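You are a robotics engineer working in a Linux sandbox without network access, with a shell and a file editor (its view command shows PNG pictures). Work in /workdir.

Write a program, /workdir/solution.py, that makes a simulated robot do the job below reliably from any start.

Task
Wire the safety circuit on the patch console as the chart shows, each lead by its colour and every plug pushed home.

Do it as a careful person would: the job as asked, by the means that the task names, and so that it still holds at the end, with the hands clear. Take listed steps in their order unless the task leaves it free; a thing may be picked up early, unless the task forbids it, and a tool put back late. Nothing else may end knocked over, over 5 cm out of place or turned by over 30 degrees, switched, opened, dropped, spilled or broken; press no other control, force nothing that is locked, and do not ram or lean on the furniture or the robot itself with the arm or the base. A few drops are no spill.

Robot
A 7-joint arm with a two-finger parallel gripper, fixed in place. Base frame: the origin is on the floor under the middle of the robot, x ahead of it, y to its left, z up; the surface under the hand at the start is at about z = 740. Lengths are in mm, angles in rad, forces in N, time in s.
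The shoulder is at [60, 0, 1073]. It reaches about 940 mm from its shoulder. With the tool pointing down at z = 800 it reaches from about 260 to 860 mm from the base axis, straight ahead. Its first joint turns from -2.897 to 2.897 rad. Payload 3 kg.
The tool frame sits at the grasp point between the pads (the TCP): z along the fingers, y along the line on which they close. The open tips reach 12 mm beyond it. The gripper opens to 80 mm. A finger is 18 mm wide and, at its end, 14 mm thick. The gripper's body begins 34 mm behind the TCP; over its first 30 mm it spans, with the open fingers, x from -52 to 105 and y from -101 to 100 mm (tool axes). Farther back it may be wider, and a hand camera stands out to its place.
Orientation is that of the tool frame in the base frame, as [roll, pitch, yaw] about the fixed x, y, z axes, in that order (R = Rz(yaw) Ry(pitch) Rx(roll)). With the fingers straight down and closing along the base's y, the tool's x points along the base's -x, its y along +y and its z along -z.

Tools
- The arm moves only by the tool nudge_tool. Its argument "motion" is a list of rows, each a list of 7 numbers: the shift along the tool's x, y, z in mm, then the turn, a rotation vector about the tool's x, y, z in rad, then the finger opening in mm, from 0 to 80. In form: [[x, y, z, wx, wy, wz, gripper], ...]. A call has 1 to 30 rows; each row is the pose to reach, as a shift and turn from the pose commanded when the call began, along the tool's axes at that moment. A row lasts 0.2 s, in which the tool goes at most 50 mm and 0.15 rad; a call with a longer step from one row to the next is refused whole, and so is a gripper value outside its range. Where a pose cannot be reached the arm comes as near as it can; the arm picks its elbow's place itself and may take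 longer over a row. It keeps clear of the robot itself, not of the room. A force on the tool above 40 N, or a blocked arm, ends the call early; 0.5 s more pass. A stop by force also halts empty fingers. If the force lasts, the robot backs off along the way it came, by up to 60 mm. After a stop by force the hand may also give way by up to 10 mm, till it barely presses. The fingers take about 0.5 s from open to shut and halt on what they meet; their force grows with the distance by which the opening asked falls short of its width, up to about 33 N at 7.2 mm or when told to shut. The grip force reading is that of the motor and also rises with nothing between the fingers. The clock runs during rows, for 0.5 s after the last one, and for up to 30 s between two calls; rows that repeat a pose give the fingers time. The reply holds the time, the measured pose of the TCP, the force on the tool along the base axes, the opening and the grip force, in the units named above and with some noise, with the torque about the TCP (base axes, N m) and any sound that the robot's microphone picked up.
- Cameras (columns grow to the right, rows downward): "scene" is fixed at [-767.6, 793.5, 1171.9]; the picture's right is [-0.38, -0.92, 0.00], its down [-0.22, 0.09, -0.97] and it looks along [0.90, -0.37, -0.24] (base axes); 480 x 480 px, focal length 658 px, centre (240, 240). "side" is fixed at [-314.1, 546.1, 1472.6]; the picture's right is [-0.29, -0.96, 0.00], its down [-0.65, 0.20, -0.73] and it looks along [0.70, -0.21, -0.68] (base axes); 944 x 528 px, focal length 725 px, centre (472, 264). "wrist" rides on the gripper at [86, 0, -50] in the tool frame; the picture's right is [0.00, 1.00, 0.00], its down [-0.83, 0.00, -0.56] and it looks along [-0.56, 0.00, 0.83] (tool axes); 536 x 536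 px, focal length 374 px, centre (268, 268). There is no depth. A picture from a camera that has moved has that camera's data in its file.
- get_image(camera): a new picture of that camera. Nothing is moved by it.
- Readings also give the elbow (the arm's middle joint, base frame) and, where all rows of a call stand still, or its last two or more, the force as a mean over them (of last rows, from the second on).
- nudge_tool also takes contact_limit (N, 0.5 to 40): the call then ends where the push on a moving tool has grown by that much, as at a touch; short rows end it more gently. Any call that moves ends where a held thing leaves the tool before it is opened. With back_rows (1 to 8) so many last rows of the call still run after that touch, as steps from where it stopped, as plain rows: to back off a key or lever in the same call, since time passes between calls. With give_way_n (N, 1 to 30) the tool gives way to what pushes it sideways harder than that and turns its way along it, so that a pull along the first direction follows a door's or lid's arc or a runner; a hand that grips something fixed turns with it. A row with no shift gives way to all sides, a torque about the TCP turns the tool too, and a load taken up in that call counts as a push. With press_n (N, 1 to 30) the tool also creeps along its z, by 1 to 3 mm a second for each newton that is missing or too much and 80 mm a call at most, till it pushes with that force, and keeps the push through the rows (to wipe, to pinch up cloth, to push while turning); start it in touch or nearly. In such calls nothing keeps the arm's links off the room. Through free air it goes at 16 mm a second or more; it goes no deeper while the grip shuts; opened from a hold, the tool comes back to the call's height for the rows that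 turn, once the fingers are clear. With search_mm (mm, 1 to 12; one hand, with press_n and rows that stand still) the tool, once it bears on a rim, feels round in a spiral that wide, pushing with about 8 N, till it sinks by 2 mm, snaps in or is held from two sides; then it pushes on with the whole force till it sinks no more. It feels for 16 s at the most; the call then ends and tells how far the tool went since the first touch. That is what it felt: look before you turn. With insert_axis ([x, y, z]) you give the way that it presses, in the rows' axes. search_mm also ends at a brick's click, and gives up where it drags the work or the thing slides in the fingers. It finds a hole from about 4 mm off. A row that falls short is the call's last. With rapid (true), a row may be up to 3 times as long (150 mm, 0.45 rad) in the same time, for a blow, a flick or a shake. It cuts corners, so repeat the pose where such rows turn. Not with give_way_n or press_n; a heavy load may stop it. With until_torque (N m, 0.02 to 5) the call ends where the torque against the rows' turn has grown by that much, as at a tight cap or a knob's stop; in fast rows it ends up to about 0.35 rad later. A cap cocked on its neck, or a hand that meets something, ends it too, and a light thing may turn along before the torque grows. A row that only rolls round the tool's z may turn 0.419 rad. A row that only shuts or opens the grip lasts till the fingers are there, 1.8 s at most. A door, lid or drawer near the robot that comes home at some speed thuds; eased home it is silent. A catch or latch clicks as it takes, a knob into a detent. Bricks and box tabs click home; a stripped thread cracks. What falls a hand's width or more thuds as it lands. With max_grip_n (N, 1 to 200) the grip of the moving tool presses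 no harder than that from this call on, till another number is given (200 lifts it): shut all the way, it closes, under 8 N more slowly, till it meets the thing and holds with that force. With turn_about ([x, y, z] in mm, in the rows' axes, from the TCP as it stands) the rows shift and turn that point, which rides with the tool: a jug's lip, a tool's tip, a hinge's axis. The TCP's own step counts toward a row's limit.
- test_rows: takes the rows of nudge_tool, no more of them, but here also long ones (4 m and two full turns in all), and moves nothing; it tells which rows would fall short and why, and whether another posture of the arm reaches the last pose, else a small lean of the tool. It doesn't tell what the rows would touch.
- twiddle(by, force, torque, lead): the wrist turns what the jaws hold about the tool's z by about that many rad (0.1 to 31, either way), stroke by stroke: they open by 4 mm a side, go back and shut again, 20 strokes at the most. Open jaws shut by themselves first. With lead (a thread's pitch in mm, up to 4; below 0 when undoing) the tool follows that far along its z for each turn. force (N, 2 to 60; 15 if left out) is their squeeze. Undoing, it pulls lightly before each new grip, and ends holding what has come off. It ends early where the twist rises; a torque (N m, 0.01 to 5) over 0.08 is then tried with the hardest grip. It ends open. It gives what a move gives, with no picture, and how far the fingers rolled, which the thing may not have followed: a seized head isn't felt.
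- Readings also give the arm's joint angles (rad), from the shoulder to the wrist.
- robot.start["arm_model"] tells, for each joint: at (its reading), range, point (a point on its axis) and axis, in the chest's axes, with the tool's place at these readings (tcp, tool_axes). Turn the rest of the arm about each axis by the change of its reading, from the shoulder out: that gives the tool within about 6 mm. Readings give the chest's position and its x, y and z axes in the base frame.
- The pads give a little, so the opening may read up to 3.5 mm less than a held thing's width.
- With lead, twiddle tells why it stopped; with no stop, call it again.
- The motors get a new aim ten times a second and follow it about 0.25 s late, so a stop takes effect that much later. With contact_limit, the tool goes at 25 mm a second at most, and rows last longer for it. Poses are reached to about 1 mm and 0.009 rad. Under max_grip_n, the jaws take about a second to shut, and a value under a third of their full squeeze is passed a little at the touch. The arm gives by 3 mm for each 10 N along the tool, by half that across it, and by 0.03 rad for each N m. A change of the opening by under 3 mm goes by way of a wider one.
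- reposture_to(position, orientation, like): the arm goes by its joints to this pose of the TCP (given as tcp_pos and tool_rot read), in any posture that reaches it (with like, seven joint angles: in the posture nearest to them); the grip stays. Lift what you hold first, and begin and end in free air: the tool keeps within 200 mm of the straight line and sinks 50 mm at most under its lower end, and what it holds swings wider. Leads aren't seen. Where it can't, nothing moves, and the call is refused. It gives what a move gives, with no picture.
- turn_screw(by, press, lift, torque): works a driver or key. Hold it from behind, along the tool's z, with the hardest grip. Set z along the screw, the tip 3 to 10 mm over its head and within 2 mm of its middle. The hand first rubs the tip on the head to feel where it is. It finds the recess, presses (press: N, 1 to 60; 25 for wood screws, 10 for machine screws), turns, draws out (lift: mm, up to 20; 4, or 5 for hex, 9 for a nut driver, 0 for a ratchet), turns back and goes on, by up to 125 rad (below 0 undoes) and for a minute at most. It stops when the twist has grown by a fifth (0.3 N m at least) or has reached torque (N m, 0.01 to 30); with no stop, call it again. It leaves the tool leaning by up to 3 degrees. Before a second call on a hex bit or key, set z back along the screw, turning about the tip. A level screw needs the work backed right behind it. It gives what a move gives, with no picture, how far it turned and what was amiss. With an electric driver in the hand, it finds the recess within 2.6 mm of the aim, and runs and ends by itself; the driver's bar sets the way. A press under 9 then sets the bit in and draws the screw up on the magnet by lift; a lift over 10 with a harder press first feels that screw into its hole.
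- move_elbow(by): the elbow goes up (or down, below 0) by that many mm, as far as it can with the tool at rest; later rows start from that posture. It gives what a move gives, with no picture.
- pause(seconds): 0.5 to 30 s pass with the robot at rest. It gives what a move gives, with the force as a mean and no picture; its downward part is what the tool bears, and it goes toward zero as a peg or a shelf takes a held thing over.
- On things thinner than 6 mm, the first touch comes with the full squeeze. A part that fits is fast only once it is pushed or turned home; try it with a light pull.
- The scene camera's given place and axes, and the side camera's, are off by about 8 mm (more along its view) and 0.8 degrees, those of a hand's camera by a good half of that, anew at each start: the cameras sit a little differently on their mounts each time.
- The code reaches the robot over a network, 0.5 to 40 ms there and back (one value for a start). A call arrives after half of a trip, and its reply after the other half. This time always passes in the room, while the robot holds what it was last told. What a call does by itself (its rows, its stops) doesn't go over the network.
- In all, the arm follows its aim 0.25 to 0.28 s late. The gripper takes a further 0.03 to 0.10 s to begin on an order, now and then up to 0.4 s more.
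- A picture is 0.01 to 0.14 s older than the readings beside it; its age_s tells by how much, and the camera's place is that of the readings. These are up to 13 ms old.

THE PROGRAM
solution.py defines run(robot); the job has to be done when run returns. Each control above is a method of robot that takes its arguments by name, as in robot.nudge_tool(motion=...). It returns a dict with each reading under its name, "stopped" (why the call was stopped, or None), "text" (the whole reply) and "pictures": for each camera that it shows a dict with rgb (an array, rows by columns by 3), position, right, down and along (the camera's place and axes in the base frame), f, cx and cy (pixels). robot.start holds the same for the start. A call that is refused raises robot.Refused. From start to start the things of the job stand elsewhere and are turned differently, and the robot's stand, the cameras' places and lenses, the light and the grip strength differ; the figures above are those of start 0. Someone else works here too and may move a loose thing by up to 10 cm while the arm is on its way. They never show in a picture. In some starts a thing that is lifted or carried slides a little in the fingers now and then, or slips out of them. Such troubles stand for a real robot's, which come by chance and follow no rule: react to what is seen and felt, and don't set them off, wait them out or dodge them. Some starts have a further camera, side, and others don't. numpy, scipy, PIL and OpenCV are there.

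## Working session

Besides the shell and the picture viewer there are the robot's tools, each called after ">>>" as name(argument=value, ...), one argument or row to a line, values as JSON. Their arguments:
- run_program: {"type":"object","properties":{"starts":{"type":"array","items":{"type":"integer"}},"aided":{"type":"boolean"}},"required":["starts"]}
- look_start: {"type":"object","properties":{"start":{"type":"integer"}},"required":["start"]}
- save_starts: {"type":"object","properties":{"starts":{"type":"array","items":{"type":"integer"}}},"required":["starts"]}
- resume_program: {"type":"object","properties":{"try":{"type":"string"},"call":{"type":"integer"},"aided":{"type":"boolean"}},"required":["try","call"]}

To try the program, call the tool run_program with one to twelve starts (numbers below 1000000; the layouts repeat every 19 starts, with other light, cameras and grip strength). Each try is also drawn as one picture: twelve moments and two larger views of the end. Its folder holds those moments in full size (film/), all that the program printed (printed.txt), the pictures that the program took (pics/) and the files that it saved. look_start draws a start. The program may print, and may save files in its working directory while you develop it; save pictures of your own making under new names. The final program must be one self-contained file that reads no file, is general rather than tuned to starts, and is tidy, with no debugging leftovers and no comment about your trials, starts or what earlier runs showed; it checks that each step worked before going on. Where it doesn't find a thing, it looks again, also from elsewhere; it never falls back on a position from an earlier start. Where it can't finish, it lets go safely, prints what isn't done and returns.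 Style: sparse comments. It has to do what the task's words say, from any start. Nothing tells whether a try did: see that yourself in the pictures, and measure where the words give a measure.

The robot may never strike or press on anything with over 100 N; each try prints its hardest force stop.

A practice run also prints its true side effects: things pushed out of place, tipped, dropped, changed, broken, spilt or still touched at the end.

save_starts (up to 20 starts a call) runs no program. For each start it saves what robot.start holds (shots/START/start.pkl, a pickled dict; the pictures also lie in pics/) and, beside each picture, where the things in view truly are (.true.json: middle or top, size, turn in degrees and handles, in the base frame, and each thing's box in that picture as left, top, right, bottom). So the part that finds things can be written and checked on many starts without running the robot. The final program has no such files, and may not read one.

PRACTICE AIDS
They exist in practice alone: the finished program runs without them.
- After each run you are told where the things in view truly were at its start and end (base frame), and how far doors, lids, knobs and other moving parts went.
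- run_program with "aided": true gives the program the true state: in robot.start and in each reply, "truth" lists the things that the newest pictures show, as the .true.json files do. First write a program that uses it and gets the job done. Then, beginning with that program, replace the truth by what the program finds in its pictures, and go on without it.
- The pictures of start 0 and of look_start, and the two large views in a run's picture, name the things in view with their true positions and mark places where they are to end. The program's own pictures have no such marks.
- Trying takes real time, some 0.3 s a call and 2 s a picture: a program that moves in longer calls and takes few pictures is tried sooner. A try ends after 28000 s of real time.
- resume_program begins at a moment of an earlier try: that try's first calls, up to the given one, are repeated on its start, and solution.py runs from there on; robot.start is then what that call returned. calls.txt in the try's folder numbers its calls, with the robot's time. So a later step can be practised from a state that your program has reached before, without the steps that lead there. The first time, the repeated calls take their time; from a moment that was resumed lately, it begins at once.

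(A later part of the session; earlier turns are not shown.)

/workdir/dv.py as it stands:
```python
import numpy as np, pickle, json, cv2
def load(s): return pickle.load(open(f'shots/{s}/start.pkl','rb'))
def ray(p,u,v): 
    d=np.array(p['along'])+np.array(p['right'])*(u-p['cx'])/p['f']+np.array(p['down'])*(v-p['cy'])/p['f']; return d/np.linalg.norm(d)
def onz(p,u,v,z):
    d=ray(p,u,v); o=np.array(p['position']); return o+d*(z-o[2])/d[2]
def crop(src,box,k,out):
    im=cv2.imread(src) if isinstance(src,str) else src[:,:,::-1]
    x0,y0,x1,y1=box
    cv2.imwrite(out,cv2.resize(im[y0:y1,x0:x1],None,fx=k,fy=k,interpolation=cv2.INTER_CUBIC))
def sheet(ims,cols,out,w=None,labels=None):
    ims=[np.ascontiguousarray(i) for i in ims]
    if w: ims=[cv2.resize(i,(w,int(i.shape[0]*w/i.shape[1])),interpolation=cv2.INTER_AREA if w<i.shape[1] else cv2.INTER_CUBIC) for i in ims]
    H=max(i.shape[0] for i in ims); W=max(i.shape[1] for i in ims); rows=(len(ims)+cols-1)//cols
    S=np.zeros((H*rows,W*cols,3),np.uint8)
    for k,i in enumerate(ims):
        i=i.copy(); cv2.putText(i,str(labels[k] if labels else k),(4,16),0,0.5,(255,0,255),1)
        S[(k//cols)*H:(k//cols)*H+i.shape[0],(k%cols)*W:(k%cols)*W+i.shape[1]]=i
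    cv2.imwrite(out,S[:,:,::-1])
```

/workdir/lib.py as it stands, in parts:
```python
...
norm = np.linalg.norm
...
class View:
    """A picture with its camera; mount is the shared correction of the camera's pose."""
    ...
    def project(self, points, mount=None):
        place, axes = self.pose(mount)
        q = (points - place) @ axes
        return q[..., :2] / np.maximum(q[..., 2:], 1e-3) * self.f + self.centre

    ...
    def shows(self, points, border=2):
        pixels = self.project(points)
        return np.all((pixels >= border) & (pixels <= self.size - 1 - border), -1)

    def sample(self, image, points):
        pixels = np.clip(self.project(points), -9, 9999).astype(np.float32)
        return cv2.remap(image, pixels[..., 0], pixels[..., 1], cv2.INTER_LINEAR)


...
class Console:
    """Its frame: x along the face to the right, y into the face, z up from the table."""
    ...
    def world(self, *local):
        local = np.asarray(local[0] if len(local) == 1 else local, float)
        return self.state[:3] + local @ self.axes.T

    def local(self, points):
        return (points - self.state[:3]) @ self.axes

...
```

>>> run_program(
  starts=[10,11,12,13,14,15,16,17,18],
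)

```text
start 10: the program ran to its end; ended at 18 s after 19 calls; force stops 0; side effects: none; picture: runs/007_start10/film.png
truly, at the start (base frame, mm): red lead middle [643.0, 332.0, 743.0]; red plug middle [522.0, 384.0, 746.0], turned -176.0 degrees; red plug middle [529.0, 425.0, 746.0], turned 164.0 degrees; yellow lead middle [206.0, 516.0, 743.0]; yellow plug middle [289.0, 395.0, 746.0], turned 142.0 degrees; yellow plug middle [320.0, 424.0, 746.0], turned 144.0 degrees; green lead middle [515.0, 201.0, 743.0]; green plug middle [392.0, 279.0, 746.0], turned 134.0 degrees; green plug middle [420.0, 311.0, 746.0], turned 127.0 degrees; black lead middle [350.0, 641.0, 744.0]; black plug middle [438.0, 533.0, 746.0], turned -20.0 degrees; black plug middle [456.0, 537.0, 746.0], turned 103.0 degrees; blue lead middle [344.0, 575.0, 743.0]; blue plug middle [371.0, 431.0, 746.0], turned 86.0 degrees; blue plug middle [410.0, 446.0, 746.0], turned 89.0 degrees
truly, at the end (base frame, mm): red lead middle [643.0, 332.0, 743.0]; red plug middle [522.0, 384.0, 746.0], turned -176.0 degrees; red plug middle [529.0, 425.0, 746.0], turned 164.0 degrees; yellow lead middle [206.0, 516.0, 743.0]; yellow plug middle [289.0, 395.0, 746.0], turned 142.0 degrees; yellow plug middle [320.0, 424.0, 746.0], turned 144.0 degrees; green lead middle [515.0, 201.0, 743.0]; green plug middle [392.0, 279.0, 746.0], turned 134.0 degrees; green plug middle [420.0, 311.0, 746.0], turned 127.0 degrees; black lead middle [350.0, 641.0, 744.0]; black plug middle [438.0, 533.0, 746.0], turned -20.0 degrees; black plug middle [456.0, 537.0, 746.0], turned 103.0 degrees; blue lead middle [344.0, 575.0, 743.0]; blue plug middle [371.0, 431.0, 746.0], turned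 86.0 degrees; blue plug middle [410.0, 446.0, 746.0], turned 89.0 degrees; wiring chart middle [581.0, 745.0, 908.0], turned -49.0 degrees
row 5 4 [599.77 430.79 782.  ] 0.7927423162518342
   . go t=2.0 [ 466.3  296.3 1121.8] y=46 t=7.9 e=[-0.1  0.8 -0.2] 0.4 F=[-0.2 -0.5 -1.2] w=79.8 q=[ 0.69 -0.24 -0.07  2.24  0.01  1.   -0.18] 
row 10 9 [519.41 515.37 782.  ] 0.7871618450761029
   . go t=3.5 [  -0.  -110.6  439. ] y=0 t=22.0 e=[-0.  -0.6 -1. ] 0.1 F=[ 0.4  0.1 -0.7] w=79.8 q=[ 0.76 -0.15  0.09  2.09 -0.01  0.82  0.07] 
   . go t=5.7 [-108.5 -110.3  169.5] y=-25 t=10.0 e=[ 1.5 -0.3 -0.5] 0.1 F=[-0.8 -0.4  0.3] w=79.8 q=[ 0.91  0.32  0.14  2.13 -0.29  0.57  0.93] 
   . go t=7.2 [  0.7 -75.1 110.6] y=-0 t=21.9 e=[ 0.7 -0.1  0.6] 0.3 F=[-0.1 -0.1  0.5] w=79.8 q=[ 0.68  0.47  0.11  2.2  -0.49  0.1   0.46] 
   . go t=8.7 [ 109.5 -110.1  170. ] y=25 t=10.2 e=[-0.5 -0.1  0. ] 0.2 F=[-0.1  0.3 -0.3] w=79.8 q=[-0.    0.35  0.65  2.2  -0.21  0.52 -0.45] 
   . go t=10.7 [200.5 -89.6 260. ] y=-0 t=-28.0 e=[0.5 0.4 0. ] 0.1 F=[-0.3 -0.3 -0.5] w=79.8 q=[ 0.25  0.66  0.43  1.31 -0.32  1.72 -0.08] 
   . go t=12.4 [ -0.1 -90.8 260.1] y=0 t=-28.0 e=[-0.1 -0.8  0.1] 0.0 F=[-0.2 -0.6  0. ] w=79.8 q=[ 0.45  0.6   0.53  1.43 -0.21  1.67  0.21] 
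   . go t=14.3 [-200.2  -90.3  259.7] y=-0 t=-28.0 e=[-0.2 -0.3 -0.3] 0.1 F=[0.  0.6 1. ] w=79.8 q=[ 0.75  0.77  0.57  1.18 -0.17  1.72  0.5 ] 
   . go t=16.2 [ -0.1 -90.2 399.9] y=-0 t=-28.0 e=[-0.1 -0.2 -0.1] 0.1 F=[-0.2 -0.1 -0.2] w=79.8 q=[ 0.51  0.58  0.52  1.09 -0.18  2.02  0.2 ] 
[10, 7, 4, 8, 3, 5, 4, 10] 0.04451888607502395 [514.7  520.19 739.61] 45.0629393560904 [0.   1.62 5.07] [0.3  0.75 0.14] [0.33 0.33 0.29 0.   0.53 0.27 0.25 0.   0.   0.  ]
[10, 7, 4, 8, 3, 5, 4, 10] 0.04472000038414237 [514.69 520.2  739.6 ] 45.06278304124617 [0.01 1.63 5.07] [0.3  0.75 0.14] [0.32 0.33 0.29 0.   0.53 0.27 0.25 0.   0.   0.  ]
[10, 7, 5, 8, 3, 5, 4, 10] 0.04605858611395952 [514.68 520.18 739.59] 45.063857976246574 [-0.    1.61  5.08] [0.3  0.75 0.14] [0.32 0.32 0.29 0.   0.52 0.26 0.25 0.   0.   0.  ]
   . elbow t=17.8 [  6.3 -89.5 400.6] y=0 t=-28.0 e=[0. 0. 0.] 0.0 F=[ 0.6 -0.6 -0.2] w=79.8 q=[ 0.7   0.55  0.22  1.09 -0.06  2.01  0.12] ['out of reach, approached as far as the arm can: row 1']

start 11: the program ran to its end; ended at 16 s after 17 calls; force stops 0; side effects: none; picture: runs/007_start11/film.png
truly, at the start (base frame, mm): red lead middle [499.0, -178.0, 743.0]; red plug middle [479.0, -33.0, 746.0], turned 92.0 degrees; red plug middle [521.0, -34.0, 746.0], turned 93.0 degrees; yellow lead middle [505.0, 192.0, 743.0]; yellow plug middle [444.0, 59.0, 746.0], turned 82.0 degrees; yellow plug middle [484.0, 47.0, 746.0], turned 84.0 degrees; green lead middle [293.0, -81.0, 742.0]; green plug middle [317.0, 63.0, 746.0], turned -17.0 degrees; green plug middle [357.0, 50.0, 746.0], turned 2.0 degrees; black lead middle [536.0, 330.0, 743.0]; black plug middle [513.0, 192.0, 746.0], turned 46.0 degrees; black plug middle [554.0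, 181.0, 746.0], turned 79.0 degrees; blue lead middle [353.0, 288.0, 743.0]; blue plug middle [420.0, 158.0, 746.0], turned 112.0 degrees; blue plug middle [454.0, 183.0, 746.0], turned 115.0 degrees
truly, at the end (base frame, mm): red lead middle [499.0, -178.0, 743.0]; red plug middle [479.0, -33.0, 746.0], turned 92.0 degrees; red plug middle [521.0, -34.0, 746.0], turned 93.0 degrees; yellow lead middle [505.0, 192.0, 743.0]; yellow plug middle [444.0, 59.0, 746.0], turned 82.0 degrees; yellow plug middle [484.0, 47.0, 746.0], turned 84.0 degrees; green lead middle [293.0, -81.0, 742.0]; green plug middle [317.0, 63.0, 746.0], turned -17.0 degrees; green plug middle [357.0, 50.0, 746.0], turned 2.0 degrees; black lead middle [536.0, 330.0, 743.0]; black plug middle [513.0, 192.0, 746.0], turned 46.0 degrees; black plug middle [554.0, 181.0, 746.0], turned 79.0 degrees; blue lead middle [353.0, 288.0, 743.0]; blue plug middle [420.0, 158.0, 746.0], turned 112.0 degrees; blue plug middle [454.0, 183.0, 746.0], turned 115.0 degrees; wiring chart middle [813.0, 202.0, 908.0], turned -76.0 degrees
row 10 9 [582.53 111.99 782.  ] 0.01060785988166963
   . go t=1.4 [   1.2 -110.2  439.6] y=-0 t=21.8 e=[ 1.2 -0.2 -0.4] 0.3 F=[ 0.3  0.3 -0.1] w=80.1 q=[ 0.26 -0.63  0.02  2.51 -0.11  0.9   0.33] 
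   . go t=3.5 [-111.5 -110.2  169.1] y=-25 t=10.0 e=[-1.5 -0.2 -0.9] 0.2 F=[-0.2  0.4 -0.6] w=80.1 q=[ 0.14  0.01  0.37  2.57 -0.32  0.48  1.21] 
   . go t=5.2 [ -0.1 -74.4 110.3] y=0 t=22.0 e=[-0.1  0.6  0.3] 0.2 F=[ 0.6 -0.4  0.7] w=80.1 q=[ 0.07  0.21 -0.01  2.55 -1.46  0.02  1.5 ] 
   . go t=7.4 [ 110.  -110.8  171.5] y=25 t=10.1 e=[ 0.  -0.8  1.5] 0.2 F=[ 0.7 -0.7  0.2] w=80.1 q=[-0.74 -0.2   0.81  2.76  0.54  0.41 -0.87] 
   . go t=9.4 [199.5 -89.9 259.6] y=-0 t=-27.9 e=[-0.5  0.1 -0.4] 0.1 F=[ 0.2 -0.7 -0.2] w=80.1 q=[-1.04  0.1   0.89  2.14 -0.14  1.43 -0.08] 
   . go t=11.2 [  2.  -91.4 261.5] y=-0 t=-28.0 e=[ 2.  -1.4  1.5] 0.1 F=[ 1.  -0.2  0.5] w=80.1 q=[-0.86  0.13  1.09  2.13 -0.    1.42  0.25] 
   . go t=13.0 [-202.1  -88.7  259.1] y=-0 t=-28.0 e=[-2.1  1.3 -0.9] 0.1 F=[-0.2 -0.3 -0.5] w=80.1 q=[-0.39  0.5   1.06  1.86 -0.13  1.42  0.74] 
   . go t=14.9 [  0.2 -89.4 399.5] y=-0 t=-28.0 e=[ 0.2  0.6 -0.5] 0.2 F=[-0.8  0.3 -0.1] w=80.1 q=[-0.87 -0.07  1.05  1.89  0.13  1.77  0.14] 
[10, 8, 4, 7, 4, 5, 3, 10] 0.03402089962947663 [580.72 105.06 739.38] -0.009708333697128198 [-5.13  2.63 10.77] [ 0.49 -0.22  0.52] [0.25 0.38 0.28 0.   0.49 0.26 0.24 0.   0.   0.  ]
[10, 8, 4, 7, 4, 5, 3, 10] 0.0312230022436708 [580.75 105.07 739.38] -0.010354749261773648 [-5.13  2.66 10.78] [ 0.49 -0.22  0.52] [0.25 0.37 0.28 0.   0.48 0.26 0.23 0.   0.   0.  ]
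[10, 8, 4, 7, 4, 5, 3, 10] 0.03186734812997903 [580.74 105.07 739.38] -0.01031131366781949 [-5.13  2.66 10.78] [ 0.49 -0.22  0.52] [0.25 0.37 0.28 0.   0.48 0.26 0.23 0.   0.   0.  ]
   . elbow t=16.2 [ -5.7 -87.4 400.2] y=0 t=-28.0 e=[0. 0. 0.] 0.0 F=[-0.1 -0.2  0. ] w=80.1 q=[-0.87 -0.07  1.05  1.89  0.13  1.77  0.15] ['out of reach, approached as far as the arm can: row 1']

start 12: the program ran to its end; ended at 18 s after 19 calls; force stops 0; side effects: none; picture: runs/007_start12/film.png
truly, at the start (base frame, mm): red lead middle [435.0, 221.0, 745.0]; red plug middle [312.0, 301.0, 746.0], turned -81.0 degrees; red plug middle [341.0, 331.0, 746.0], turned -123.0 degrees; yellow lead middle [3.0, 410.0, 741.0]; yellow plug middle [131.0, 339.0, 746.0], turned -107.0 degrees; yellow plug middle [145.0, 378.0, 746.0], turned -124.0 degrees; green lead middle [400.0, 207.0, 743.0]; green plug middle [257.0, 212.0, 746.0], turned -134.0 degrees; green plug middle [259.0, 253.0, 746.0], turned -147.0 degrees; black lead middle [196.0, 559.0, 743.0]; black plug middle [291.0, 459.0, 746.0], turned 117.0 degrees; black plug middle [325.0, 484.0, 746.0], turned 128.0 degrees; blue lead middle [126.0, 447.0, 743.0]; blue plug middle [234.0, 350.0, 746.0], turned 133.0 degrees; blue plug middle [258.0, 385.0, 746.0], turned 135.0 degrees; wiring chart middle [651.0, 549.0, 908.0], turned -49.0 degrees
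truly, at the end (base frame, mm): red lead middle [435.0, 221.0, 745.0]; red plug middle [312.0, 301.0, 746.0], turned -81.0 degrees; red plug middle [341.0, 331.0, 746.0], turned -123.0 degrees; yellow lead middle [3.0, 410.0, 741.0]; yellow plug middle [131.0, 339.0, 746.0], turned -107.0 degrees; yellow plug middle [145.0, 378.0, 746.0], turned -124.0 degrees; green lead middle [400.0, 207.0, 743.0]; green plug middle [257.0, 212.0, 746.0], turned -134.0 degrees; green plug middle [259.0, 253.0, 746.0], turned -147.0 degrees; black lead middle [196.0, 559.0, 743.0]; black plug middle [291.0, 459.0, 746.0], turned 117.0 degrees; black plug middle [325.0, 484.0, 746.0], turned 128.0 degrees; blue lead middle [126.0, 447.0, 743.0]; blue plug middle [234.0, 350.0, 746.0], turned 133.0 degrees; blue plug middle [258.0, 385.0, 746.0], turned 135.0 degrees
row 7 6 [454.79 364.94 782.  ] 0.7902526422430038
   . go t=2.0 [ 321.8  228.6 1121.8] y=45 t=7.9 e=[ 0.7 -1.3 -0.2] 0.1 F=[ 0.   1.  -0.6] w=80.2 q=[ 0.78 -0.76 -0.06  2.66 -0.04  1.11 -0.04] 
row 10 9 [402.77 411.45 782.  ] 0.7903407799633432
   . go t=3.3 [   0.6 -108.1  440.6] y=0 t=22.0 e=[0.6 1.9 0.6] 0.1 F=[-0.1 -0.1  0.4] w=80.2 q=[ 0.85 -0.64  0.05  2.51 -0.01  0.89  0.11] 
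   . go t=5.5 [-105.7 -111.4  170.1] y=-25 t=10.1 e=[ 4.3 -1.4  0.1] 0.2 F=[-0.4  1.  -0.2] w=80.2 q=[ 0.65 -0.05  0.5   2.64 -0.25  0.43  1.01] 
   . go t=7.1 [  0.3 -72.6 108.3] y=0 t=21.9 e=[ 0.3  2.4 -1.7] 0.2 F=[0.  0.  0.8] w=80.2 q=[ 0.67  0.24  0.01  2.53 -1.5  -0.04  1.39] 
   . go t=9.3 [ 107.5 -114.   168.9] y=25 t=10.1 e=[-2.5 -4.  -1.1] 0.2 F=[-0.3  0.3 -0.6] w=80.2 q=[-1.31  0.33  1.81  2.72 -0.53  0.42 -0.25] 
   . go t=11.3 [199.5 -91.6 260.2] y=0 t=-28.1 e=[-0.5 -1.6  0.2] 0.2 F=[ 1.3  0.2 -0.1] w=80.2 q=[-1.45 -0.36  1.88  2.06  0.15  1.44 -0.48] 
   . go t=13.0 [ -4.6 -89.9 262.3] y=-0 t=-28.0 e=[-4.6  0.1  2.3] 0.0 F=[ 0.1 -0.7  0.4] w=80.2 q=[-1.03 -0.23  1.87  2.11  0.22  1.46 -0.08] 
   . go t=14.9 [-201.1  -91.2  259.6] y=-0 t=-28.0 e=[-1.1 -1.2 -0.4] 0.1 F=[ 1.  -0.6 -0.3] w=80.2 q=[-0.96 -0.41  2.08  1.92  0.48  1.54  0.13] 
   . go t=16.9 [  0.1 -86.8 399.4] y=-0 t=-28.0 e=[ 0.1  3.2 -0.6] 0.1 F=[ 0.4 -0.2 -0.4] w=80.2 q=[-0.95  0.07  1.86  1.87 -0.01  1.78  0.14] 
[10, 6, 4, 6, 3, 5, 3, 10] 0.04314097817579807 [408.51 414.36 739.5 ] 45.011365312065394 [-0.29  1.97  0.53] [-0.29 -0.36  0.25] [0.4  0.41 0.29 0.   0.58 0.3  0.25 0.   0.   0.  ]
[10, 6, 4, 6, 3, 5, 3, 10] 0.042042814986646276 [408.49 414.36 739.5 ] 45.01088205181357 [-0.28  1.96  0.52] [-0.29 -0.36  0.25] [0.4  0.4  0.29 0.   0.58 0.3  0.25 0.   0.   0.  ]
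[10, 6, 6, 6, 3, 5, 3, 10] 0.04596766817846998 [408.47 414.28 739.47] 44.99248331887166 [-0.33  1.92  0.53] [-0.28 -0.36  0.27] [0.38 0.38 0.29 0.   0.58 0.29 0.25 0.   0.   0.  ]
   . elbow t=18.1 [ -1.7 -92.8 399.9] y=0 t=-28.0 e=[0. 0. 0.] 0.0 F=[-0.1  0.6  0.2] w=80.2 q=[-0.95  0.07  1.86  1.87 -0.01  1.78  0.14] ['out of reach, approached as far as the arm can: row 1']

start 13: the program ran to its end; ended at 21 s after 19 calls; force stops 0; side effects: none; picture: runs/007_start13/film.png
truly, at the start (base frame, mm): red lead middle [680.0, 376.0, 743.0]; red plug middle [562.0, 463.0, 746.0], turned 138.0 degrees; red plug middle [592.0, 493.0, 746.0], turned 139.0 degrees; yellow lead middle [364.0, 552.0, 743.0]; yellow plug middle [451.0, 434.0, 746.0], turned 171.0 degrees; yellow plug middle [481.0, 464.0, 746.0], turned 165.0 degrees; green lead middle [439.0, 271.0, 742.0]; green plug middle [353.0, 389.0, 746.0], turned 63.0 degrees; green plug middle [390.0, 408.0, 746.0], turned 67.0 degrees; black lead middle [353.0, 671.0, 743.0]; black plug middle [453.0, 564.0, 746.0], turned 135.0 degrees; black plug middle [479.0, 596.0, 746.0], turned 129.0 degrees; blue lead middle [269.0, 599.0, 743.0]; blue plug middle [376.0, 493.0, 746.0], turned 154.0 degrees; blue plug middle [397.0, 535.0, 746.0], turned -84.0 degrees
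truly, at the end (base frame, mm): red lead middle [680.0, 376.0, 743.0]; red plug middle [562.0, 463.0, 746.0], turned 138.0 degrees; red plug middle [592.0, 493.0, 746.0], turned 139.0 degrees; yellow lead middle [364.0, 552.0, 743.0]; yellow plug middle [451.0, 434.0, 746.0], turned 171.0 degrees; yellow plug middle [481.0, 464.0, 746.0], turned 165.0 degrees; green lead middle [439.0, 271.0, 742.0]; green plug middle [353.0, 389.0, 746.0], turned 63.0 degrees; green plug middle [390.0, 408.0, 746.0], turned 67.0 degrees; black lead middle [353.0, 671.0, 743.0]; black plug middle [453.0, 564.0, 746.0], turned 135.0 degrees; black plug middle [479.0, 596.0, 746.0], turned 129.0 degrees; blue lead middle [269.0, 599.0, 743.0]; blue plug middle [376.0, 493.0, 746.0], turned 154.0 degrees; blue plug middle [397.0, 535.0, 746.0], turned -84.0 degrees; wiring chart middle [707.0, 698.0, 908.0], turned -35.0 degrees
row 7 6 [589.03 501.53 782.  ] 0.7837866232859593
   . go t=3.1 [ 455.1  368.1 1121.4] y=45 t=8.0 e=[ 0.6  0.7 -0.6] 0.1 F=[ 0.9 -0.6 -0.1] w=80.0 q=[ 0.74 -0.13  0.    2.13  0.01  1.01 -0.04] 
row 10 9 [549.71 553.05 782.  ] 0.7828441239790216
   . go t=4.7 [  -1.7 -110.7  439.1] y=-0 t=21.7 e=[-1.7 -0.7 -0.9] 0.4 F=[ 0.4 -0.1 -0.1] w=80.0 q=[ 0.78 -0.01  0.08  1.92 -0.04  0.85  0.11] 
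   . go t=6.9 [-109.  -110.8  171.1] y=-25 t=10.1 e=[ 1.  -0.8  1.1] 0.1 F=[ 0.1 -0.7  0.4] w=80.0 q=[ 1.    0.43  0.04  1.95 -0.22  0.64  0.86] 
   . go t=8.5 [ -1.3 -74.2 110. ] y=0 t=22.2 e=[-1.3  0.8  0. ] 0.2 F=[-0.4 -0.1  0.3] w=80.0 q=[ 0.74  0.56  0.09  2.03 -0.35  0.17  0.35] 
   . go t=10.1 [ 109.7 -110.4  171.7] y=25 t=10.0 e=[-0.3 -0.4  1.7] 0.2 F=[ 1.3 -0.1  0.1] w=80.0 q=[ 0.2   0.43  0.49  2.03 -0.18  0.59 -0.45] 
   . go t=12.1 [200.9 -89.8 257.4] y=-0 t=-27.8 e=[ 0.9  0.2 -2.6] 0.4 F=[-0.1 -0.1  0.9] w=80.0 q=[ 0.43  0.85  0.28  0.96 -0.27  1.84 -0.13] 
   . go t=14.6 [  0.5 -88.5 258.4] y=0 t=-28.4 e=[ 0.5  1.5 -1.6] 0.5 F=[-0.6 -0.6  0.5] w=80.0 q=[ 0.64  0.8   0.35  1.06 -0.18  1.81  0.17] 
   . go t=17.0 [-197.7  -90.1  260.2] y=-0 t=-27.7 e=[ 2.3 -0.1  0.2] 0.3 F=[ 0.1 -0.2 -0.1] w=80.0 q=[ 1.01  1.09  0.26  0.52 -0.05  2.    0.4 ] 
   . go t=19.6 [-33.3 -91.9 374.9] y=-0 t=-27.8 e=[-33.3  -1.9 -25.1] 0.2 F=[ 0.1  0.2 -0.3] w=80.0 q=[ 0.83  0.97  0.21  0.41 -0.1   2.25  0.17] ['out of reach, approached as far as the arm can: row 6 (row 6: the arm is stretched; short by 40.0 mm and 0.0 rad)']
[10, 6, 4, 7, 3, 5, 3, 10] 0.03856608522353491 [549.04 555.55 739.45] 44.97767789580668 [ 3.9   1.01 -7.36] [-0.06 -0.26 -0.11] [0.4  0.38 0.31 0.   0.58 0.3  0.25 0.   0.   0.  ]
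[10, 6, 6, 8, 3, 5, 3, 10] 0.040493140559079904 [549.28 555.46 739.53] 44.97484716044854 [ 3.67  1.07 -7.34] [-0.07 -0.26 -0.1 ] [0.35 0.36 0.3  0.   0.55 0.29 0.25 0.   0.   0.  ]
[10, 7, 6, 8, 3, 5, 3, 10] 0.04357996501268431 [549.23 555.54 739.55] 44.97599562479102 [ 3.77  1.08 -7.33] [-0.08 -0.26 -0.1 ] [0.33 0.31 0.29 0.   0.49 0.28 0.25 0.   0.   0.  ]
   . elbow t=21.2 [-31.4 -93.4 375.4] y=-0 t=-27.8 e=[0. 0. 0.] 0.0 F=[-0.4 -0.5  0.4] w=80.0 q=[ 0.83  0.97  0.21  0.41 -0.1   2.25  0.17] ['out of reach, approached as far as the arm can: row 1']

start 14: the program ran to its end; ended at 17 s after 17 calls; force stops 0; side effects: none; picture: runs/007_start14/film.png
truly, at the start (base frame, mm): red lead middle [470.0, 212.0, 743.0]; red plug middle [373.0, 318.0, 746.0], turned 121.0 degrees; red plug middle [407.0, 342.0, 746.0], turned 130.0 degrees; yellow lead middle [133.0, 400.0, 743.0]; yellow plug middle [208.0, 274.0, 746.0], turned 139.0 degrees; yellow plug middle [241.0, 301.0, 746.0], turned 135.0 degrees; green lead middle [542.0, 99.0, 743.0]; green plug middle [417.0, 174.0, 746.0], turned 136.0 degrees; green plug middle [443.0, 206.0, 746.0], turned 130.0 degrees; black lead middle [240.0, 503.0, 743.0]; black plug middle [326.0, 384.0, 746.0], turned 128.0 degrees; black plug middle [356.0, 413.0, 746.0], turned 121.0 degrees; blue lead middle [155.0, 464.0, 743.0]; blue plug middle [246.0, 349.0, 746.0], turned 127.0 degrees; blue plug middle [275.0, 380.0, 746.0], turned 126.0 degrees
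truly, at the end (base frame, mm): red lead middle [470.0, 212.0, 743.0]; red plug middle [373.0, 318.0, 746.0], turned 121.0 degrees; red plug middle [407.0, 342.0, 746.0], turned 130.0 degrees; yellow lead middle [133.0, 400.0, 743.0]; yellow plug middle [208.0, 274.0, 746.0], turned 139.0 degrees; yellow plug middle [241.0, 301.0, 746.0], turned 135.0 degrees; green lead middle [542.0, 99.0, 743.0]; green plug middle [417.0, 174.0, 746.0], turned 136.0 degrees; green plug middle [443.0, 206.0, 746.0], turned 130.0 degrees; black lead middle [240.0, 503.0, 743.0]; black plug middle [326.0, 384.0, 746.0], turned 128.0 degrees; black plug middle [356.0, 413.0, 746.0], turned 121.0 degrees; blue lead middle [155.0, 464.0, 743.0]; blue plug middle [246.0, 349.0, 746.0], turned 127.0 degrees; blue plug middle [275.0, 380.0, 746.0], turned 126.0 degrees
row 10 9 [395.08 416.73 782.  ] 0.7734900055464597
   . go t=2.2 [   2.1 -112.4  443.5] y=-0 t=22.1 e=[ 2.1 -2.4  3.5] 0.1 F=[-0.4 -0.1 -0.3] w=80.2 q=[ 1.31 -0.69 -0.3   2.5  -0.36  0.95  0.42] 
   . go t=4.3 [-109.5 -107.7  167.9] y=-25 t=9.8 e=[ 0.5  2.3 -2.1] 0.3 F=[-0.1 -0.7 -0.1] w=80.2 q=[ 1.27 -0.01 -0.1   2.61 -0.3   0.45  1.09] 
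   . go t=5.8 [ -2.9 -74.  110.5] y=0 t=21.9 e=[-2.9  1.   0.5] 0.3 F=[ 0.3  1.1 -0.2] w=80.2 q=[ 1.3   0.24 -0.56  2.63 -1.02 -0.14  1.05] 
   . go t=8.1 [ 107.  -108.3  169.7] y=25 t=10.1 e=[-3.   1.7 -0.3] 0.2 F=[-1.2  0.6  0.8] w=80.2 q=[-0.23 -0.17  0.96  2.71  0.56  0.43 -0.98] 
   . go t=10.0 [199.5 -90.1 259.5] y=-0 t=-28.1 e=[-0.5 -0.1 -0.5] 0.3 F=[-0.1  0.1  0.2] w=80.2 q=[-0.46  0.2   1.02  2.08 -0.26  1.46 -0.08] 
   . go t=11.9 [ -1.6 -91.  261.4] y=-0 t=-27.8 e=[-1.6 -1.   1.4] 0.3 F=[-0.8 -1.  -0.3] w=80.2 q=[-0.28  0.17  1.21  2.13 -0.07  1.43  0.22] 
   . go t=13.6 [-201.5  -89.7  260. ] y=-0 t=-27.8 e=[-1.5  0.3  0. ] 0.3 F=[-0.   0.3  0.3] w=80.2 q=[ 0.23  0.47  1.12  1.92 -0.14  1.42  0.68] 
   . go t=15.5 [  4.2 -92.3 403.8] y=-0 t=-27.7 e=[ 4.2 -2.3  3.8] 0.4 F=[0.2 0.6 0.2] w=80.2 q=[-0.35 -0.13  1.18  1.89  0.13  1.79  0.02] 
[9, 5, 3, 2, 3, 5, 3, 10] 0.05627482806616513 [408.56 415.89 739.5 ] 44.99645020933289 [ 1.46  5.55 -4.04] [-0.11 -0.16 -0.51] [0.42 0.52 0.32 0.   0.65 0.33 0.26 0.   0.   0.  ]
[10, 6, 5, 6, 3, 6, 3, 10] 0.04610716661360925 [408.68 415.66 739.63] 45.00394431603098 [ 1.29  5.63 -4.03] [-0.1  -0.18 -0.52] [0.35 0.36 0.28 0.   0.54 0.28 0.25 0.   0.   0.  ]
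[10, 6, 5, 7, 3, 6, 3, 10] 0.05208666629077284 [408.7  415.67 739.64] 45.005883865295516 [ 1.31  5.63 -4.02] [-0.1  -0.18 -0.52] [0.34 0.35 0.28 0.   0.53 0.28 0.25 0.   0.   0.  ]
   . elbow t=16.8 [  -7.4 -101.2  404.2] y=-1 t=-27.8 e=[0. 0. 0.] 0.0 F=[-0.7  0.1  0.7] w=80.2 q=[-0.35 -0.13  1.18  1.89  0.13  1.79  0.02] ['out of reach, approached as far as the arm can: row 1']

start 15: the program ran to its end; ended at 18 s after 19 calls; force stops 0; side effects: none; picture: runs/007_start15/film.png
truly, at the start (base frame, mm): red lead middle [524.0, 228.0, 743.0]; red plug middle [441.0, 349.0, 746.0], turned 118.0 degrees; red plug middle [479.0, 367.0, 746.0], turned 119.0 degrees; yellow lead middle [-2.0, 484.0, 742.0]; yellow plug middle [120.0, 402.0, 746.0], turned -108.0 degrees; yellow plug middle [137.0, 440.0, 746.0], turned -26.0 degrees; green lead middle [333.0, 224.0, 743.0]; green plug middle [266.0, 354.0, 746.0], turned 104.0 degrees; green plug middle [305.0, 368.0, 746.0], turned 98.0 degrees; black lead middle [292.0, 552.0, 743.0]; black plug middle [355.0, 430.0, 746.0], turned 99.0 degrees; black plug middle [394.0, 444.0, 746.0], turned 112.0 degrees; blue lead middle [82.0, 483.0, 743.0]; blue plug middle [222.0, 440.0, 746.0], turned -122.0 degrees; blue plug middle [228.0, 482.0, 746.0], turned -129.0 degrees
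truly, at the end (base frame, mm): red lead middle [524.0, 228.0, 743.0]; red plug middle [441.0, 349.0, 746.0], turned 118.0 degrees; red plug middle [479.0, 367.0, 746.0], turned 119.0 degrees; yellow lead middle [-2.0, 484.0, 742.0]; yellow plug middle [120.0, 402.0, 746.0], turned -108.0 degrees; yellow plug middle [137.0, 440.0, 746.0], turned -26.0 degrees; green lead middle [333.0, 224.0, 743.0]; green plug middle [266.0, 354.0, 746.0], turned 104.0 degrees; green plug middle [305.0, 368.0, 746.0], turned 98.0 degrees; black lead middle [292.0, 552.0, 743.0]; black plug middle [355.0, 430.0, 746.0], turned 99.0 degrees; black plug middle [394.0, 444.0, 746.0], turned 112.0 degrees; blue lead middle [82.0, 483.0, 743.0]; blue plug middle [222.0, 440.0, 746.0], turned -122.0 degrees; blue plug middle [228.0, 482.0, 746.0], turned -129.0 degrees; wiring chart middle [475.0, 767.0, 908.0], turned -46.0 degrees
row 6 5 [447.96 452.86 782.  ] 0.7869655241039053
   . go t=2.0 [ 314.   318.5 1122.2] y=45 t=8.0 e=[0.2 0.2 0.2] 0.3 F=[ 0.1  0.5 -0.7] w=79.9 q=[ 0.95 -0.55 -0.04  2.51 -0.04  1.04  0.14] 
row 10 9 [378.39 527.17 782.  ] 0.7806640176047586
   . go t=3.6 [   0.1 -109.9  440.4] y=0 t=21.8 e=[0.1 0.1 0.4] 0.2 F=[-0.8 -0.2  0.1] w=79.9 q=[ 0.98 -0.36  0.11  2.29 -0.1   0.86  0.37] 
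   . go t=5.8 [-108.9 -109.2  169.8] y=-25 t=10.2 e=[ 1.1  0.8 -0.2] 0.2 F=[ 0.1 -0.8 -0.3] w=79.9 q=[ 0.97  0.23  0.31  2.27 -0.39  0.58  1.25] 
   . go t=7.3 [  1.3 -74.6 110.3] y=0 t=21.8 e=[1.3 0.4 0.3] 0.2 F=[-0.2  0.2  0.1] w=79.9 q=[ 0.95  0.34  0.    2.38 -0.94  0.08  1.1 ] 
   . go t=8.9 [ 110.6 -109.5  170.9] y=25 t=10.0 e=[0.6 0.5 0.9] 0.3 F=[-0.6 -0.5  0. ] w=79.9 q=[ 0.02  0.07  0.83  2.54  0.03  0.39 -0.4 ] 
   . go t=10.9 [198.7 -90.1 260.2] y=-0 t=-27.9 e=[-1.3 -0.1  0.2] 0.3 F=[ 0.1 -0.3  0. ] w=79.9 q=[ 0.08  0.32  0.68  1.87 -0.2   1.51  0.07] 
   . go t=12.7 [ -0.  -91.  260.1] y=0 t=-28.2 e=[-0.  -1.   0.1] 0.3 F=[0.3 0.3 0.2] w=79.9 q=[ 0.33  0.41  0.78  1.81 -0.12  1.51  0.39] 
   . go t=14.6 [-199.5  -89.4  260.4] y=-0 t=-27.7 e=[0.5 0.6 0.4] 0.4 F=[-0.4 -0.2  0.4] w=79.9 q=[ 0.71  0.69  0.81  1.45 -0.17  1.57  0.74] 
   . go t=16.6 [  0.3 -89.3 399.3] y=0 t=-27.9 e=[ 0.3  0.7 -0.7] 0.2 F=[-0.4 -0.4  0.4] w=79.9 q=[ 0.33  0.31  0.82  1.55 -0.05  1.83  0.39] 
[10, 8, 4, 8, 3, 5, 3, 10] 0.046955521357906704 [373.4  520.64 739.47] 45.033766748269095 [ 1.24 -0.09 -2.23] [ 0.75 -0.09 -0.24] [0.35 0.35 0.31 0.   0.55 0.29 0.27 0.   0.   0.  ]
[10, 8, 4, 8, 3, 5, 3, 10] 0.04594737584021521 [373.44 520.62 739.47] 45.03541550611207 [ 1.2  -0.07 -2.23] [ 0.75 -0.09 -0.24] [0.35 0.35 0.31 0.   0.55 0.29 0.27 0.   0.   0.  ]
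[10, 8, 4, 8, 3, 5, 3, 10] 0.04436439638514811 [373.43 520.64 739.47] 45.03529414596261 [ 1.21 -0.07 -2.23] [ 0.75 -0.09 -0.24] [0.35 0.35 0.31 0.   0.55 0.29 0.27 0.   0.   0.  ]
   . elbow t=18.3 [ -2.  -81.2 399.8] y=-0 t=-28.0 e=[0. 0. 0.] 0.0 F=[-0.1  0.6 -0.2] w=79.9 q=[0.59 0.26 0.5  1.55 0.03 1.83 0.32] ['out of reach, approached as far as the arm can: row 1']

start 16: the program ran to its end; ended at 18 s after 19 calls; force stops 0; side effects: none; picture: runs/007_start16/film.png
truly, at the start (base frame, mm): red lead middle [610.0, 248.0, 743.0]; red plug middle [524.0, 366.0, 746.0], turned 120.0 degrees; red plug middle [561.0, 386.0, 746.0], turned 121.0 degrees; yellow lead middle [343.0, 492.0, 744.0]; yellow plug middle [478.0, 445.0, 746.0], turned 167.0 degrees; yellow plug middle [491.0, 485.0, 746.0], turned -166.0 degrees; green lead middle [474.0, 235.0, 742.0]; green plug middle [383.0, 349.0, 746.0], turned 66.0 degrees; green plug middle [419.0, 370.0, 746.0], turned 70.0 degrees; black lead middle [364.0, 698.0, 743.0]; black plug middle [435.0, 570.0, 746.0], turned 121.0 degrees; black plug middle [469.0, 595.0, 746.0], turned 114.0 degrees; blue lead middle [241.0, 512.0, 743.0]; blue plug middle [382.0, 471.0, 746.0], turned 171.0 degrees; blue plug middle [388.0, 513.0, 746.0], turned 170.0 degrees
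truly, at the end (base frame, mm): red lead middle [610.0, 248.0, 743.0]; red plug middle [524.0, 366.0, 746.0], turned 120.0 degrees; red plug middle [561.0, 386.0, 746.0], turned 121.0 degrees; yellow lead middle [343.0, 492.0, 744.0]; yellow plug middle [478.0, 445.0, 746.0], turned 167.0 degrees; yellow plug middle [491.0, 485.0, 746.0], turned -166.0 degrees; green lead middle [474.0, 235.0, 742.0]; green plug middle [383.0, 349.0, 746.0], turned 66.0 degrees; green plug middle [419.0, 370.0, 746.0], turned 70.0 degrees; black lead middle [364.0, 698.0, 743.0]; black plug middle [435.0, 570.0, 746.0], turned 121.0 degrees; black plug middle [469.0, 595.0, 746.0], turned 114.0 degrees; blue lead middle [241.0, 512.0, 743.0]; blue plug middle [382.0, 471.0, 746.0], turned 171.0 degrees; blue plug middle [388.0, 513.0, 746.0], turned 170.0 degrees; wiring chart middle [803.0, 632.0, 908.0], turned -60.0 degrees
row 9 8 [550.68 544.23 782.  ] 0.7801016433312993
   . go t=2.7 [ 416.1  410.7 1120.4] y=45 t=7.8 e=[ 0.5  0.1 -1.6] 0.2 F=[-0.8 -0.8  0. ] w=80.0 q=[ 0.95 -0.12 -0.08  2.11 -0.02  1.01  0.09] 
row 10 9 [541.46 554.35 782.  ] 0.7886397902647888
   . go t=4.1 [  -0.4 -109.3  439.1] y=-0 t=22.1 e=[-0.4  0.7 -0.9] 0.3 F=[ 0.5 -0.5 -0.2] w=80.0 q=[ 0.94 -0.02 -0.07  1.93 -0.05  0.84  0.12] 
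   . go t=6.3 [-109.3 -111.   168.7] y=-25 t=9.8 e=[ 0.7 -1.  -1.3] 0.3 F=[ 0.5 -0.1 -0.4] w=80.0 q=[ 1.12  0.42 -0.07  1.97 -0.14  0.62  0.81] 
   . go t=7.8 [ -1.2 -73.4 109.8] y=-0 t=22.1 e=[-1.2  1.6 -0.2] 0.1 F=[-0.2  0.5 -0.6] w=80.0 q=[ 0.82  0.56  0.03  2.05 -0.22  0.15  0.26] 
   . go t=9.3 [ 109.5 -110.7  171.8] y=25 t=10.0 e=[-0.5 -0.7  1.8] 0.4 F=[ 0.6  0.4 -0.1] w=80.0 q=[ 0.29  0.4   0.39  2.05 -0.1   0.58 -0.5 ] 
   . go t=11.3 [199.9 -90.6 260.5] y=-0 t=-27.7 e=[-0.1 -0.6  0.5] 0.4 F=[0.4 0.4 0.5] w=80.0 q=[ 0.48  0.8   0.19  1.02 -0.21  1.81 -0.14] 
   . go t=13.1 [ -0.4 -90.7 258.5] y=0 t=-28.3 e=[-0.4 -0.7 -1.5] 0.5 F=[-0.4  0.1 -0.5] w=80.0 q=[ 0.68  0.75  0.28  1.13 -0.13  1.78  0.15] 
   . go t=15.0 [-199.6  -89.9  258.3] y=0 t=-28.0 e=[ 0.4  0.1 -1.7] 0.1 F=[ 0.   0.1 -0.8] w=80.0 q=[ 0.99  1.04  0.33  0.62 -0.09  1.96  0.42] 
   . go t=16.7 [-13.8 -92.2 389.7] y=-0 t=-27.8 e=[-13.8  -2.2 -10.3] 0.3 F=[ 0.1  0.3 -0.9] w=80.0 q=[ 0.78  0.89  0.27  0.53 -0.13  2.22  0.16] ['out of reach, approached as far as the arm can: row 6 (row 6: the arm is stretched; short by 20.0 mm and 0.0 rad)']
[10, 7, 4, 6, 3, 5, 3, 10] 0.06098260580845505 [548.99 555.72 740.04] 45.00982533729493 [-3.16  2.47 -1.85] [-0.31 -0.16  0.07] [0.45 0.39 0.3  0.   0.64 0.3  0.28 0.   0.   0.  ]
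[10, 7, 5, 6, 3, 5, 3, 9] 0.06217653032550852 [549.15 555.73 740.07] 45.0034158598569 [-3.3   2.49 -1.85] [-0.33 -0.15  0.08] [0.44 0.4  0.3  0.   0.65 0.3  0.28 0.   0.   0.  ]
[10, 6, 6, 6, 3, 5, 3, 0] 0.061371935492556894 [549.4  555.77 740.07] 45.01381409736217 [-3.33  2.53 -1.8 ] [-0.34 -0.18  0.08] [0.45 0.43 0.32 0.   0.7  0.34 0.29 0.   0.   0.  ]
   . elbow t=18.0 [-18.9 -99.1 389.2] y=0 t=-28.0 e=[0. 0. 0.] 0.0 F=[-0.4  0.5  0.2] w=80.0 q=[ 0.78  0.89  0.27  0.54 -0.14  2.22  0.16] ['out of reach, approached as far as the arm can: row 1']

start 17: the program ran to its end; ended at 18 s after 19 calls; force stops 0; side effects: none; picture: runs/007_start17/film.png
truly, at the start (base frame, mm): red lead middle [583.0, 282.0, 743.0]; red plug middle [467.0, 370.0, 746.0], turned 137.0 degrees; red plug middle [497.0, 400.0, 746.0], turned 137.0 degrees; yellow lead middle [167.0, 543.0, 744.0]; yellow plug middle [248.0, 414.0, 746.0], turned 166.0 degrees; yellow plug middle [271.0, 453.0, 746.0], turned 152.0 degrees; green lead middle [404.0, 222.0, 742.0]; green plug middle [318.0, 341.0, 746.0], turned 27.0 degrees; green plug middle [355.0, 360.0, 746.0], turned 47.0 degrees; black lead middle [262.0, 698.0, 743.0]; black plug middle [366.0, 594.0, 746.0], turned 137.0 degrees; black plug middle [391.0, 628.0, 746.0], turned 131.0 degrees; blue lead middle [285.0, 545.0, 744.0]; blue plug middle [416.0, 480.0, 746.0], turned 96.0 degrees; blue plug middle [429.0, 520.0, 746.0], turned 100.0 degrees
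truly, at the end (base frame, mm): red lead middle [583.0, 282.0, 743.0]; red plug middle [467.0, 370.0, 746.0], turned 137.0 degrees; red plug middle [497.0, 400.0, 746.0], turned 137.0 degrees; yellow lead middle [167.0, 543.0, 744.0]; yellow plug middle [248.0, 414.0, 746.0], turned 166.0 degrees; yellow plug middle [271.0, 453.0, 746.0], turned 152.0 degrees; green lead middle [404.0, 222.0, 742.0]; green plug middle [318.0, 341.0, 746.0], turned 27.0 degrees; green plug middle [355.0, 360.0, 746.0], turned 47.0 degrees; black lead middle [262.0, 698.0, 743.0]; black plug middle [366.0, 594.0, 746.0], turned 137.0 degrees; black plug middle [391.0, 628.0, 746.0], turned 131.0 degrees; blue lead middle [285.0, 545.0, 744.0]; blue plug middle [416.0, 480.0, 746.0], turned 96.0 degrees; blue plug middle [429.0, 520.0, 746.0], turned 100.0 degrees; wiring chart middle [717.0, 652.0, 908.0], turned -43.0 degrees
row 5 4 [556.79 462.39 782.  ] 0.7742132767893096
   . go t=2.0 [ 421.   328.6 1123. ] y=45 t=8.3 e=[ 0.1 -1.   1. ] 0.4 F=[ 0.5  0.3 -0.6] w=80.0 q=[ 0.74 -0.29 -0.01  2.29  0.    1.   -0.04] 
row 10 9 [478.42 545.1  782.  ] 0.7773201403021998
   . go t=3.6 [  -1.2 -111.6  438. ] y=0 t=21.8 e=[-1.2 -1.6 -2. ] 0.3 F=[ 0.2 -0.2  0.2] w=80.0 q=[ 0.8  -0.16  0.15  2.09 -0.05  0.83  0.2 ] 
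   . go t=5.8 [-110.5 -106.1  168.4] y=-25 t=10.0 e=[-0.5  3.9 -1.6] 0.1 F=[ 0.4 -0.4  0.5] w=80.0 q=[ 0.95  0.36  0.19  2.08 -0.33  0.62  1.04] 
   . go t=7.3 [ -0.  -75.3 110.5] y=-0 t=21.9 e=[-0.  -0.3  0.5] 0.2 F=[0.2 0.6 0.2] w=80.0 q=[ 0.78  0.46  0.09  2.2  -0.61  0.12  0.67] 
   . go t=8.9 [ 110.8 -109.4  171.2] y=25 t=10.2 e=[0.8 0.6 1.2] 0.2 F=[-0.9 -0.4  0.2] w=80.0 q=[ 0.05  0.32  0.68  2.25 -0.22  0.5  -0.34] 
   . go t=10.9 [200.3 -91.2 260.5] y=-0 t=-28.0 e=[ 0.3 -1.2  0.5] 0.2 F=[-0.1 -0.7 -0.1] w=80.0 q=[ 0.25  0.59  0.49  1.44 -0.28  1.67  0.  ] 
   . go t=12.6 [ -0.6 -90.9 260. ] y=0 t=-28.0 e=[-0.6 -0.9  0. ] 0.1 F=[-0.9  0.5 -0.9] w=80.0 q=[ 0.48  0.6   0.58  1.45 -0.19  1.65  0.3 ] 
   . go t=14.6 [-200.7  -90.9  258.1] y=-0 t=-28.0 e=[-0.7 -0.9 -1.9] 0.1 F=[ 0.  -0.1 -0.6] w=80.0 q=[ 0.82  0.83  0.6   1.1  -0.18  1.74  0.58] 
   . go t=16.5 [  1.  -90.1 398.8] y=-0 t=-28.0 e=[ 1.  -0.1 -1.2] 0.2 F=[-0.9  0.2 -0.1] w=80.0 q=[ 0.51  0.58  0.61  1.13 -0.18  1.99  0.31] 
[10, 6, 4, 6, 3, 4, 3, 10] 0.043213426143496506 [478.77 555.15 739.22] 44.964339766887825 [-0.96  3.54 -5.18] [-0.33  0.54 -0.28] [0.4  0.41 0.33 0.   0.63 0.32 0.27 0.   0.   0.  ]
[10, 6, 5, 7, 3, 4, 3, 10] 0.038816516082356145 [478.8  555.05 739.23] 44.96201025418362 [-1.08  3.52 -5.18] [-0.33  0.55 -0.28] [0.35 0.36 0.33 0.   0.57 0.31 0.26 0.   0.   0.  ]
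[10, 6, 6, 7, 3, 4, 3, 10] 0.037430268139919676 [478.81 555.06 739.24] 44.966116145166936 [-1.09  3.52 -5.19] [-0.33  0.55 -0.28] [0.33 0.36 0.32 0.   0.57 0.3  0.26 0.   0.   0.  ]
   . elbow t=18.1 [  6.6 -97.2 399.2] y=-1 t=-28.1 e=[0. 0. 0.] 0.0 F=[-0.3 -0.3  0.1] w=80.0 q=[ 0.69  0.54  0.33  1.13 -0.06  1.98  0.23] ['out of reach, approached as far as the arm can: row 1']

start 18: the program ran to its end; ended at 18 s after 19 calls; force stops 0; side effects: none; picture: runs/007_start18/film.png
truly, at the start (base frame, mm): red lead middle [506.0, -105.0, 743.0]; red plug middle [477.0, 28.0, 746.0], turned 120.0 degrees; red plug middle [516.0, 43.0, 746.0], turned 108.0 degrees; yellow lead middle [398.0, 266.0, 743.0]; yellow plug middle [328.0, 138.0, 746.0], turned 77.0 degrees; yellow plug middle [368.0, 123.0, 746.0], turned 81.0 degrees; green lead middle [316.0, -107.0, 742.0]; green plug middle [358.0, 32.0, 746.0], turned 29.0 degrees; green plug middle [396.0, 15.0, 746.0], turned 30.0 degrees; black lead middle [513.0, 378.0, 743.0]; black plug middle [520.0, 234.0, 746.0], turned -76.0 degrees; black plug middle [559.0, 236.0, 746.0], turned 91.0 degrees; blue lead middle [465.0, 299.0, 745.0]; blue plug middle [422.0, 152.0, 746.0], turned 74.0 degrees; blue plug middle [463.0, 162.0, 746.0], turned 52.0 degrees
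truly, at the end (base frame, mm): red lead middle [506.0, -105.0, 743.0]; red plug middle [477.0, 28.0, 746.0], turned 120.0 degrees; red plug middle [516.0, 43.0, 746.0], turned 108.0 degrees; yellow lead middle [398.0, 266.0, 743.0]; yellow plug middle [328.0, 138.0, 746.0], turned 77.0 degrees; yellow plug middle [368.0, 123.0, 746.0], turned 81.0 degrees; green lead middle [316.0, -107.0, 742.0]; green plug middle [358.0, 32.0, 746.0], turned 29.0 degrees; green plug middle [396.0, 15.0, 746.0], turned 30.0 degrees; black lead middle [513.0, 378.0, 743.0]; black plug middle [520.0, 234.0, 746.0], turned -76.0 degrees; black plug middle [559.0, 236.0, 746.0], turned 91.0 degrees; blue lead middle [465.0, 299.0, 745.0]; blue plug middle [422.0, 152.0, 746.0], turned 74.0 degrees; blue plug middle [463.0, 162.0, 746.0], turned 52.0 degrees; wiring chart middle [787.0, 30.0, 908.0], turned -92.0 degrees
row 6 5 [581.24 196.76 782.  ] 0.002898877753746563
   . go t=2.0 [ 390.9  195.8 1122.8] y=0 t=8.0 e=[-0.3 -0.4  0.8] 0.2 F=[-0.4  0.6 -0.4] w=79.9 q=[ 0.79 -0.63 -0.2   2.55 -0.22  1.11  0.71] 
row 10 9 [581.89 100.19 782.  ] -0.0004062566795439064
   . go t=3.5 [   0.7 -109.8  440. ] y=0 t=21.9 e=[0.7 0.2 0. ] 0.2 F=[-0.1  0.5  0.7] w=79.9 q=[ 0.67 -0.68 -0.33  2.5  -0.42  0.97  0.55] 
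   . go t=5.7 [-110.5 -111.6  169.3] y=-25 t=10.0 e=[-0.5 -1.6 -0.7] 0.4 F=[ 0.6 -0.5  0.1] w=79.9 q=[ 0.67 -0.   -0.18  2.58 -0.31  0.48  1.2 ] 
   . go t=7.3 [  1.  -74.4 109.8] y=0 t=22.2 e=[ 1.   0.6 -0.2] 0.2 F=[ 0.3  0.  -0.2] w=79.9 q=[ 0.7   0.25 -0.66  2.59 -1.26 -0.13  1.36] 
   . go t=9.4 [ 110.  -110.8  169.1] y=25 t=10.2 e=[ 0.  -0.8 -0.9] 0.3 F=[-0.4 -0.4 -0.2] w=79.9 q=[-0.54 -0.16  0.56  2.77  0.44  0.38 -0.81] 
   . go t=11.4 [200.1 -89.7 260.2] y=-0 t=-28.0 e=[0.1 0.3 0.2] 0.1 F=[ 0.4  0.5 -0.2] w=79.9 q=[-0.77  0.07  0.59  2.14 -0.12  1.43 -0.12] 
   . go t=13.2 [ -1.2 -89.8 260.9] y=-0 t=-28.0 e=[-1.2  0.2  0.9] 0.1 F=[ 1.   0.2 -0.2] w=79.9 q=[-0.53  0.08  0.73  2.14  0.05  1.42  0.2 ] 
   . go t=14.9 [-200.7  -90.5  259.6] y=-0 t=-28.0 e=[-0.7 -0.5 -0.4] 0.1 F=[ 1.  -0.2 -0.4] w=79.9 q=[-0.26  0.38  0.87  1.89 -0.    1.41  0.63] 
   . go t=16.9 [ -0.1 -90.8 399.3] y=-0 t=-28.0 e=[-0.1 -0.8 -0.7] 0.2 F=[ 0.3 -0.1 -0.2] w=79.9 q=[-0.55 -0.06  0.72  1.9   0.12  1.77  0.15] 
[10, 7, 4, 8, 3, 5, 3, 10] 0.04867426448082579 [581.27 103.83 739.32] 0.07783534036078847 [ 0.22 -0.27 -2.34] [ 0.03  0.4  -0.05] [0.28 0.42 0.32 0.   0.55 0.31 0.26 0.   0.   0.  ]
[10, 7, 5, 8, 3, 5, 3, 10] 0.0469802563721693 [581.21 103.83 739.27] 0.07865622833593433 [ 0.2  -0.32 -2.32] [ 0.04  0.4  -0.05] [0.26 0.42 0.31 0.   0.55 0.29 0.26 0.   0.   0.  ]
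[10, 7, 5, 8, 3, 5, 3, 10] 0.04785567645934791 [581.21 103.81 739.27] 0.07896089784499129 [ 0.19 -0.33 -2.32] [ 0.04  0.4  -0.05] [0.26 0.42 0.31 0.   0.55 0.29 0.26 0.   0.   0.  ]
   . elbow t=18.1 [  3.2 -89.9 399.8] y=-0 t=-28.0 e=[0. 0. 0.] 0.0 F=[ 0.4  0.7 -0.6] w=79.9 q=[-0.55 -0.06  0.72  1.9   0.12  1.77  0.15] ['out of reach, approached as far as the arm can: row 1']
```

```bash
cd /workdir && cat src/[0-3]*.py > lib.py && cat >> dv.py <<'E'
import glob
def survey(s):
    import lib
    d=glob.glob(f'runs/00[67]_start{s}')[0]
    LOG,st,m=pickle.load(open(d+'/log.pkl','rb'))
    C=lib.Console(st[:2],st[3],m); C.state=st
    V=[lib.View(p,m,r['gripper_width']) for p,r in LOG[-8:]]
    return C,V,LOG[-8:]
E
cat > v2.py <<'E'
from dv import *
from lib import *
import sys
ims=[]
for s in range(19):
    C,V,L=survey(s)
    xs=np.arange(-480,480,1.5); ys=np.arange(30,-400,-1.5)
    G=C.world(np.stack(np.broadcast_arrays(xs[None],ys[:,None],6.0),-1))
    out=np.zeros(G.shape,np.uint8); best=np.full(G.shape[:2],1e9)
    for v in V[4:]:
        px=v.project(G); ok=v.shows(G)
        fing=(px[...,1]>375)&((px[...,0]<150)|(px[...,0]>385))
        c=norm(px-268,axis=2)+(400 if v is V[-1] else 0)
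        m=ok&~fing&(c<best); out[m]=v.sample(v.rgb,G)[m]; best[m]=c[m]
    b=C.local(np.zeros(3)); cv2.circle(out,(int((b[0]+480)/1.5),int((30-b[1])/1.5)),int(400/1.5),(255,0,255),1)
    cv2.line(out,(0,int(135/1.5)),(2000,int(135/1.5)),(0,255,255),1)
    ims.append(np.clip(out*1.3,0,255).astype(np.uint8))
sheet(ims[:10],2,'view/a.png',labels=list(range(10)))
sheet(ims[10:],2,'view/b.png',labels=list(range(10,19)))
E
python v2.py
```

```text
(no output)
```

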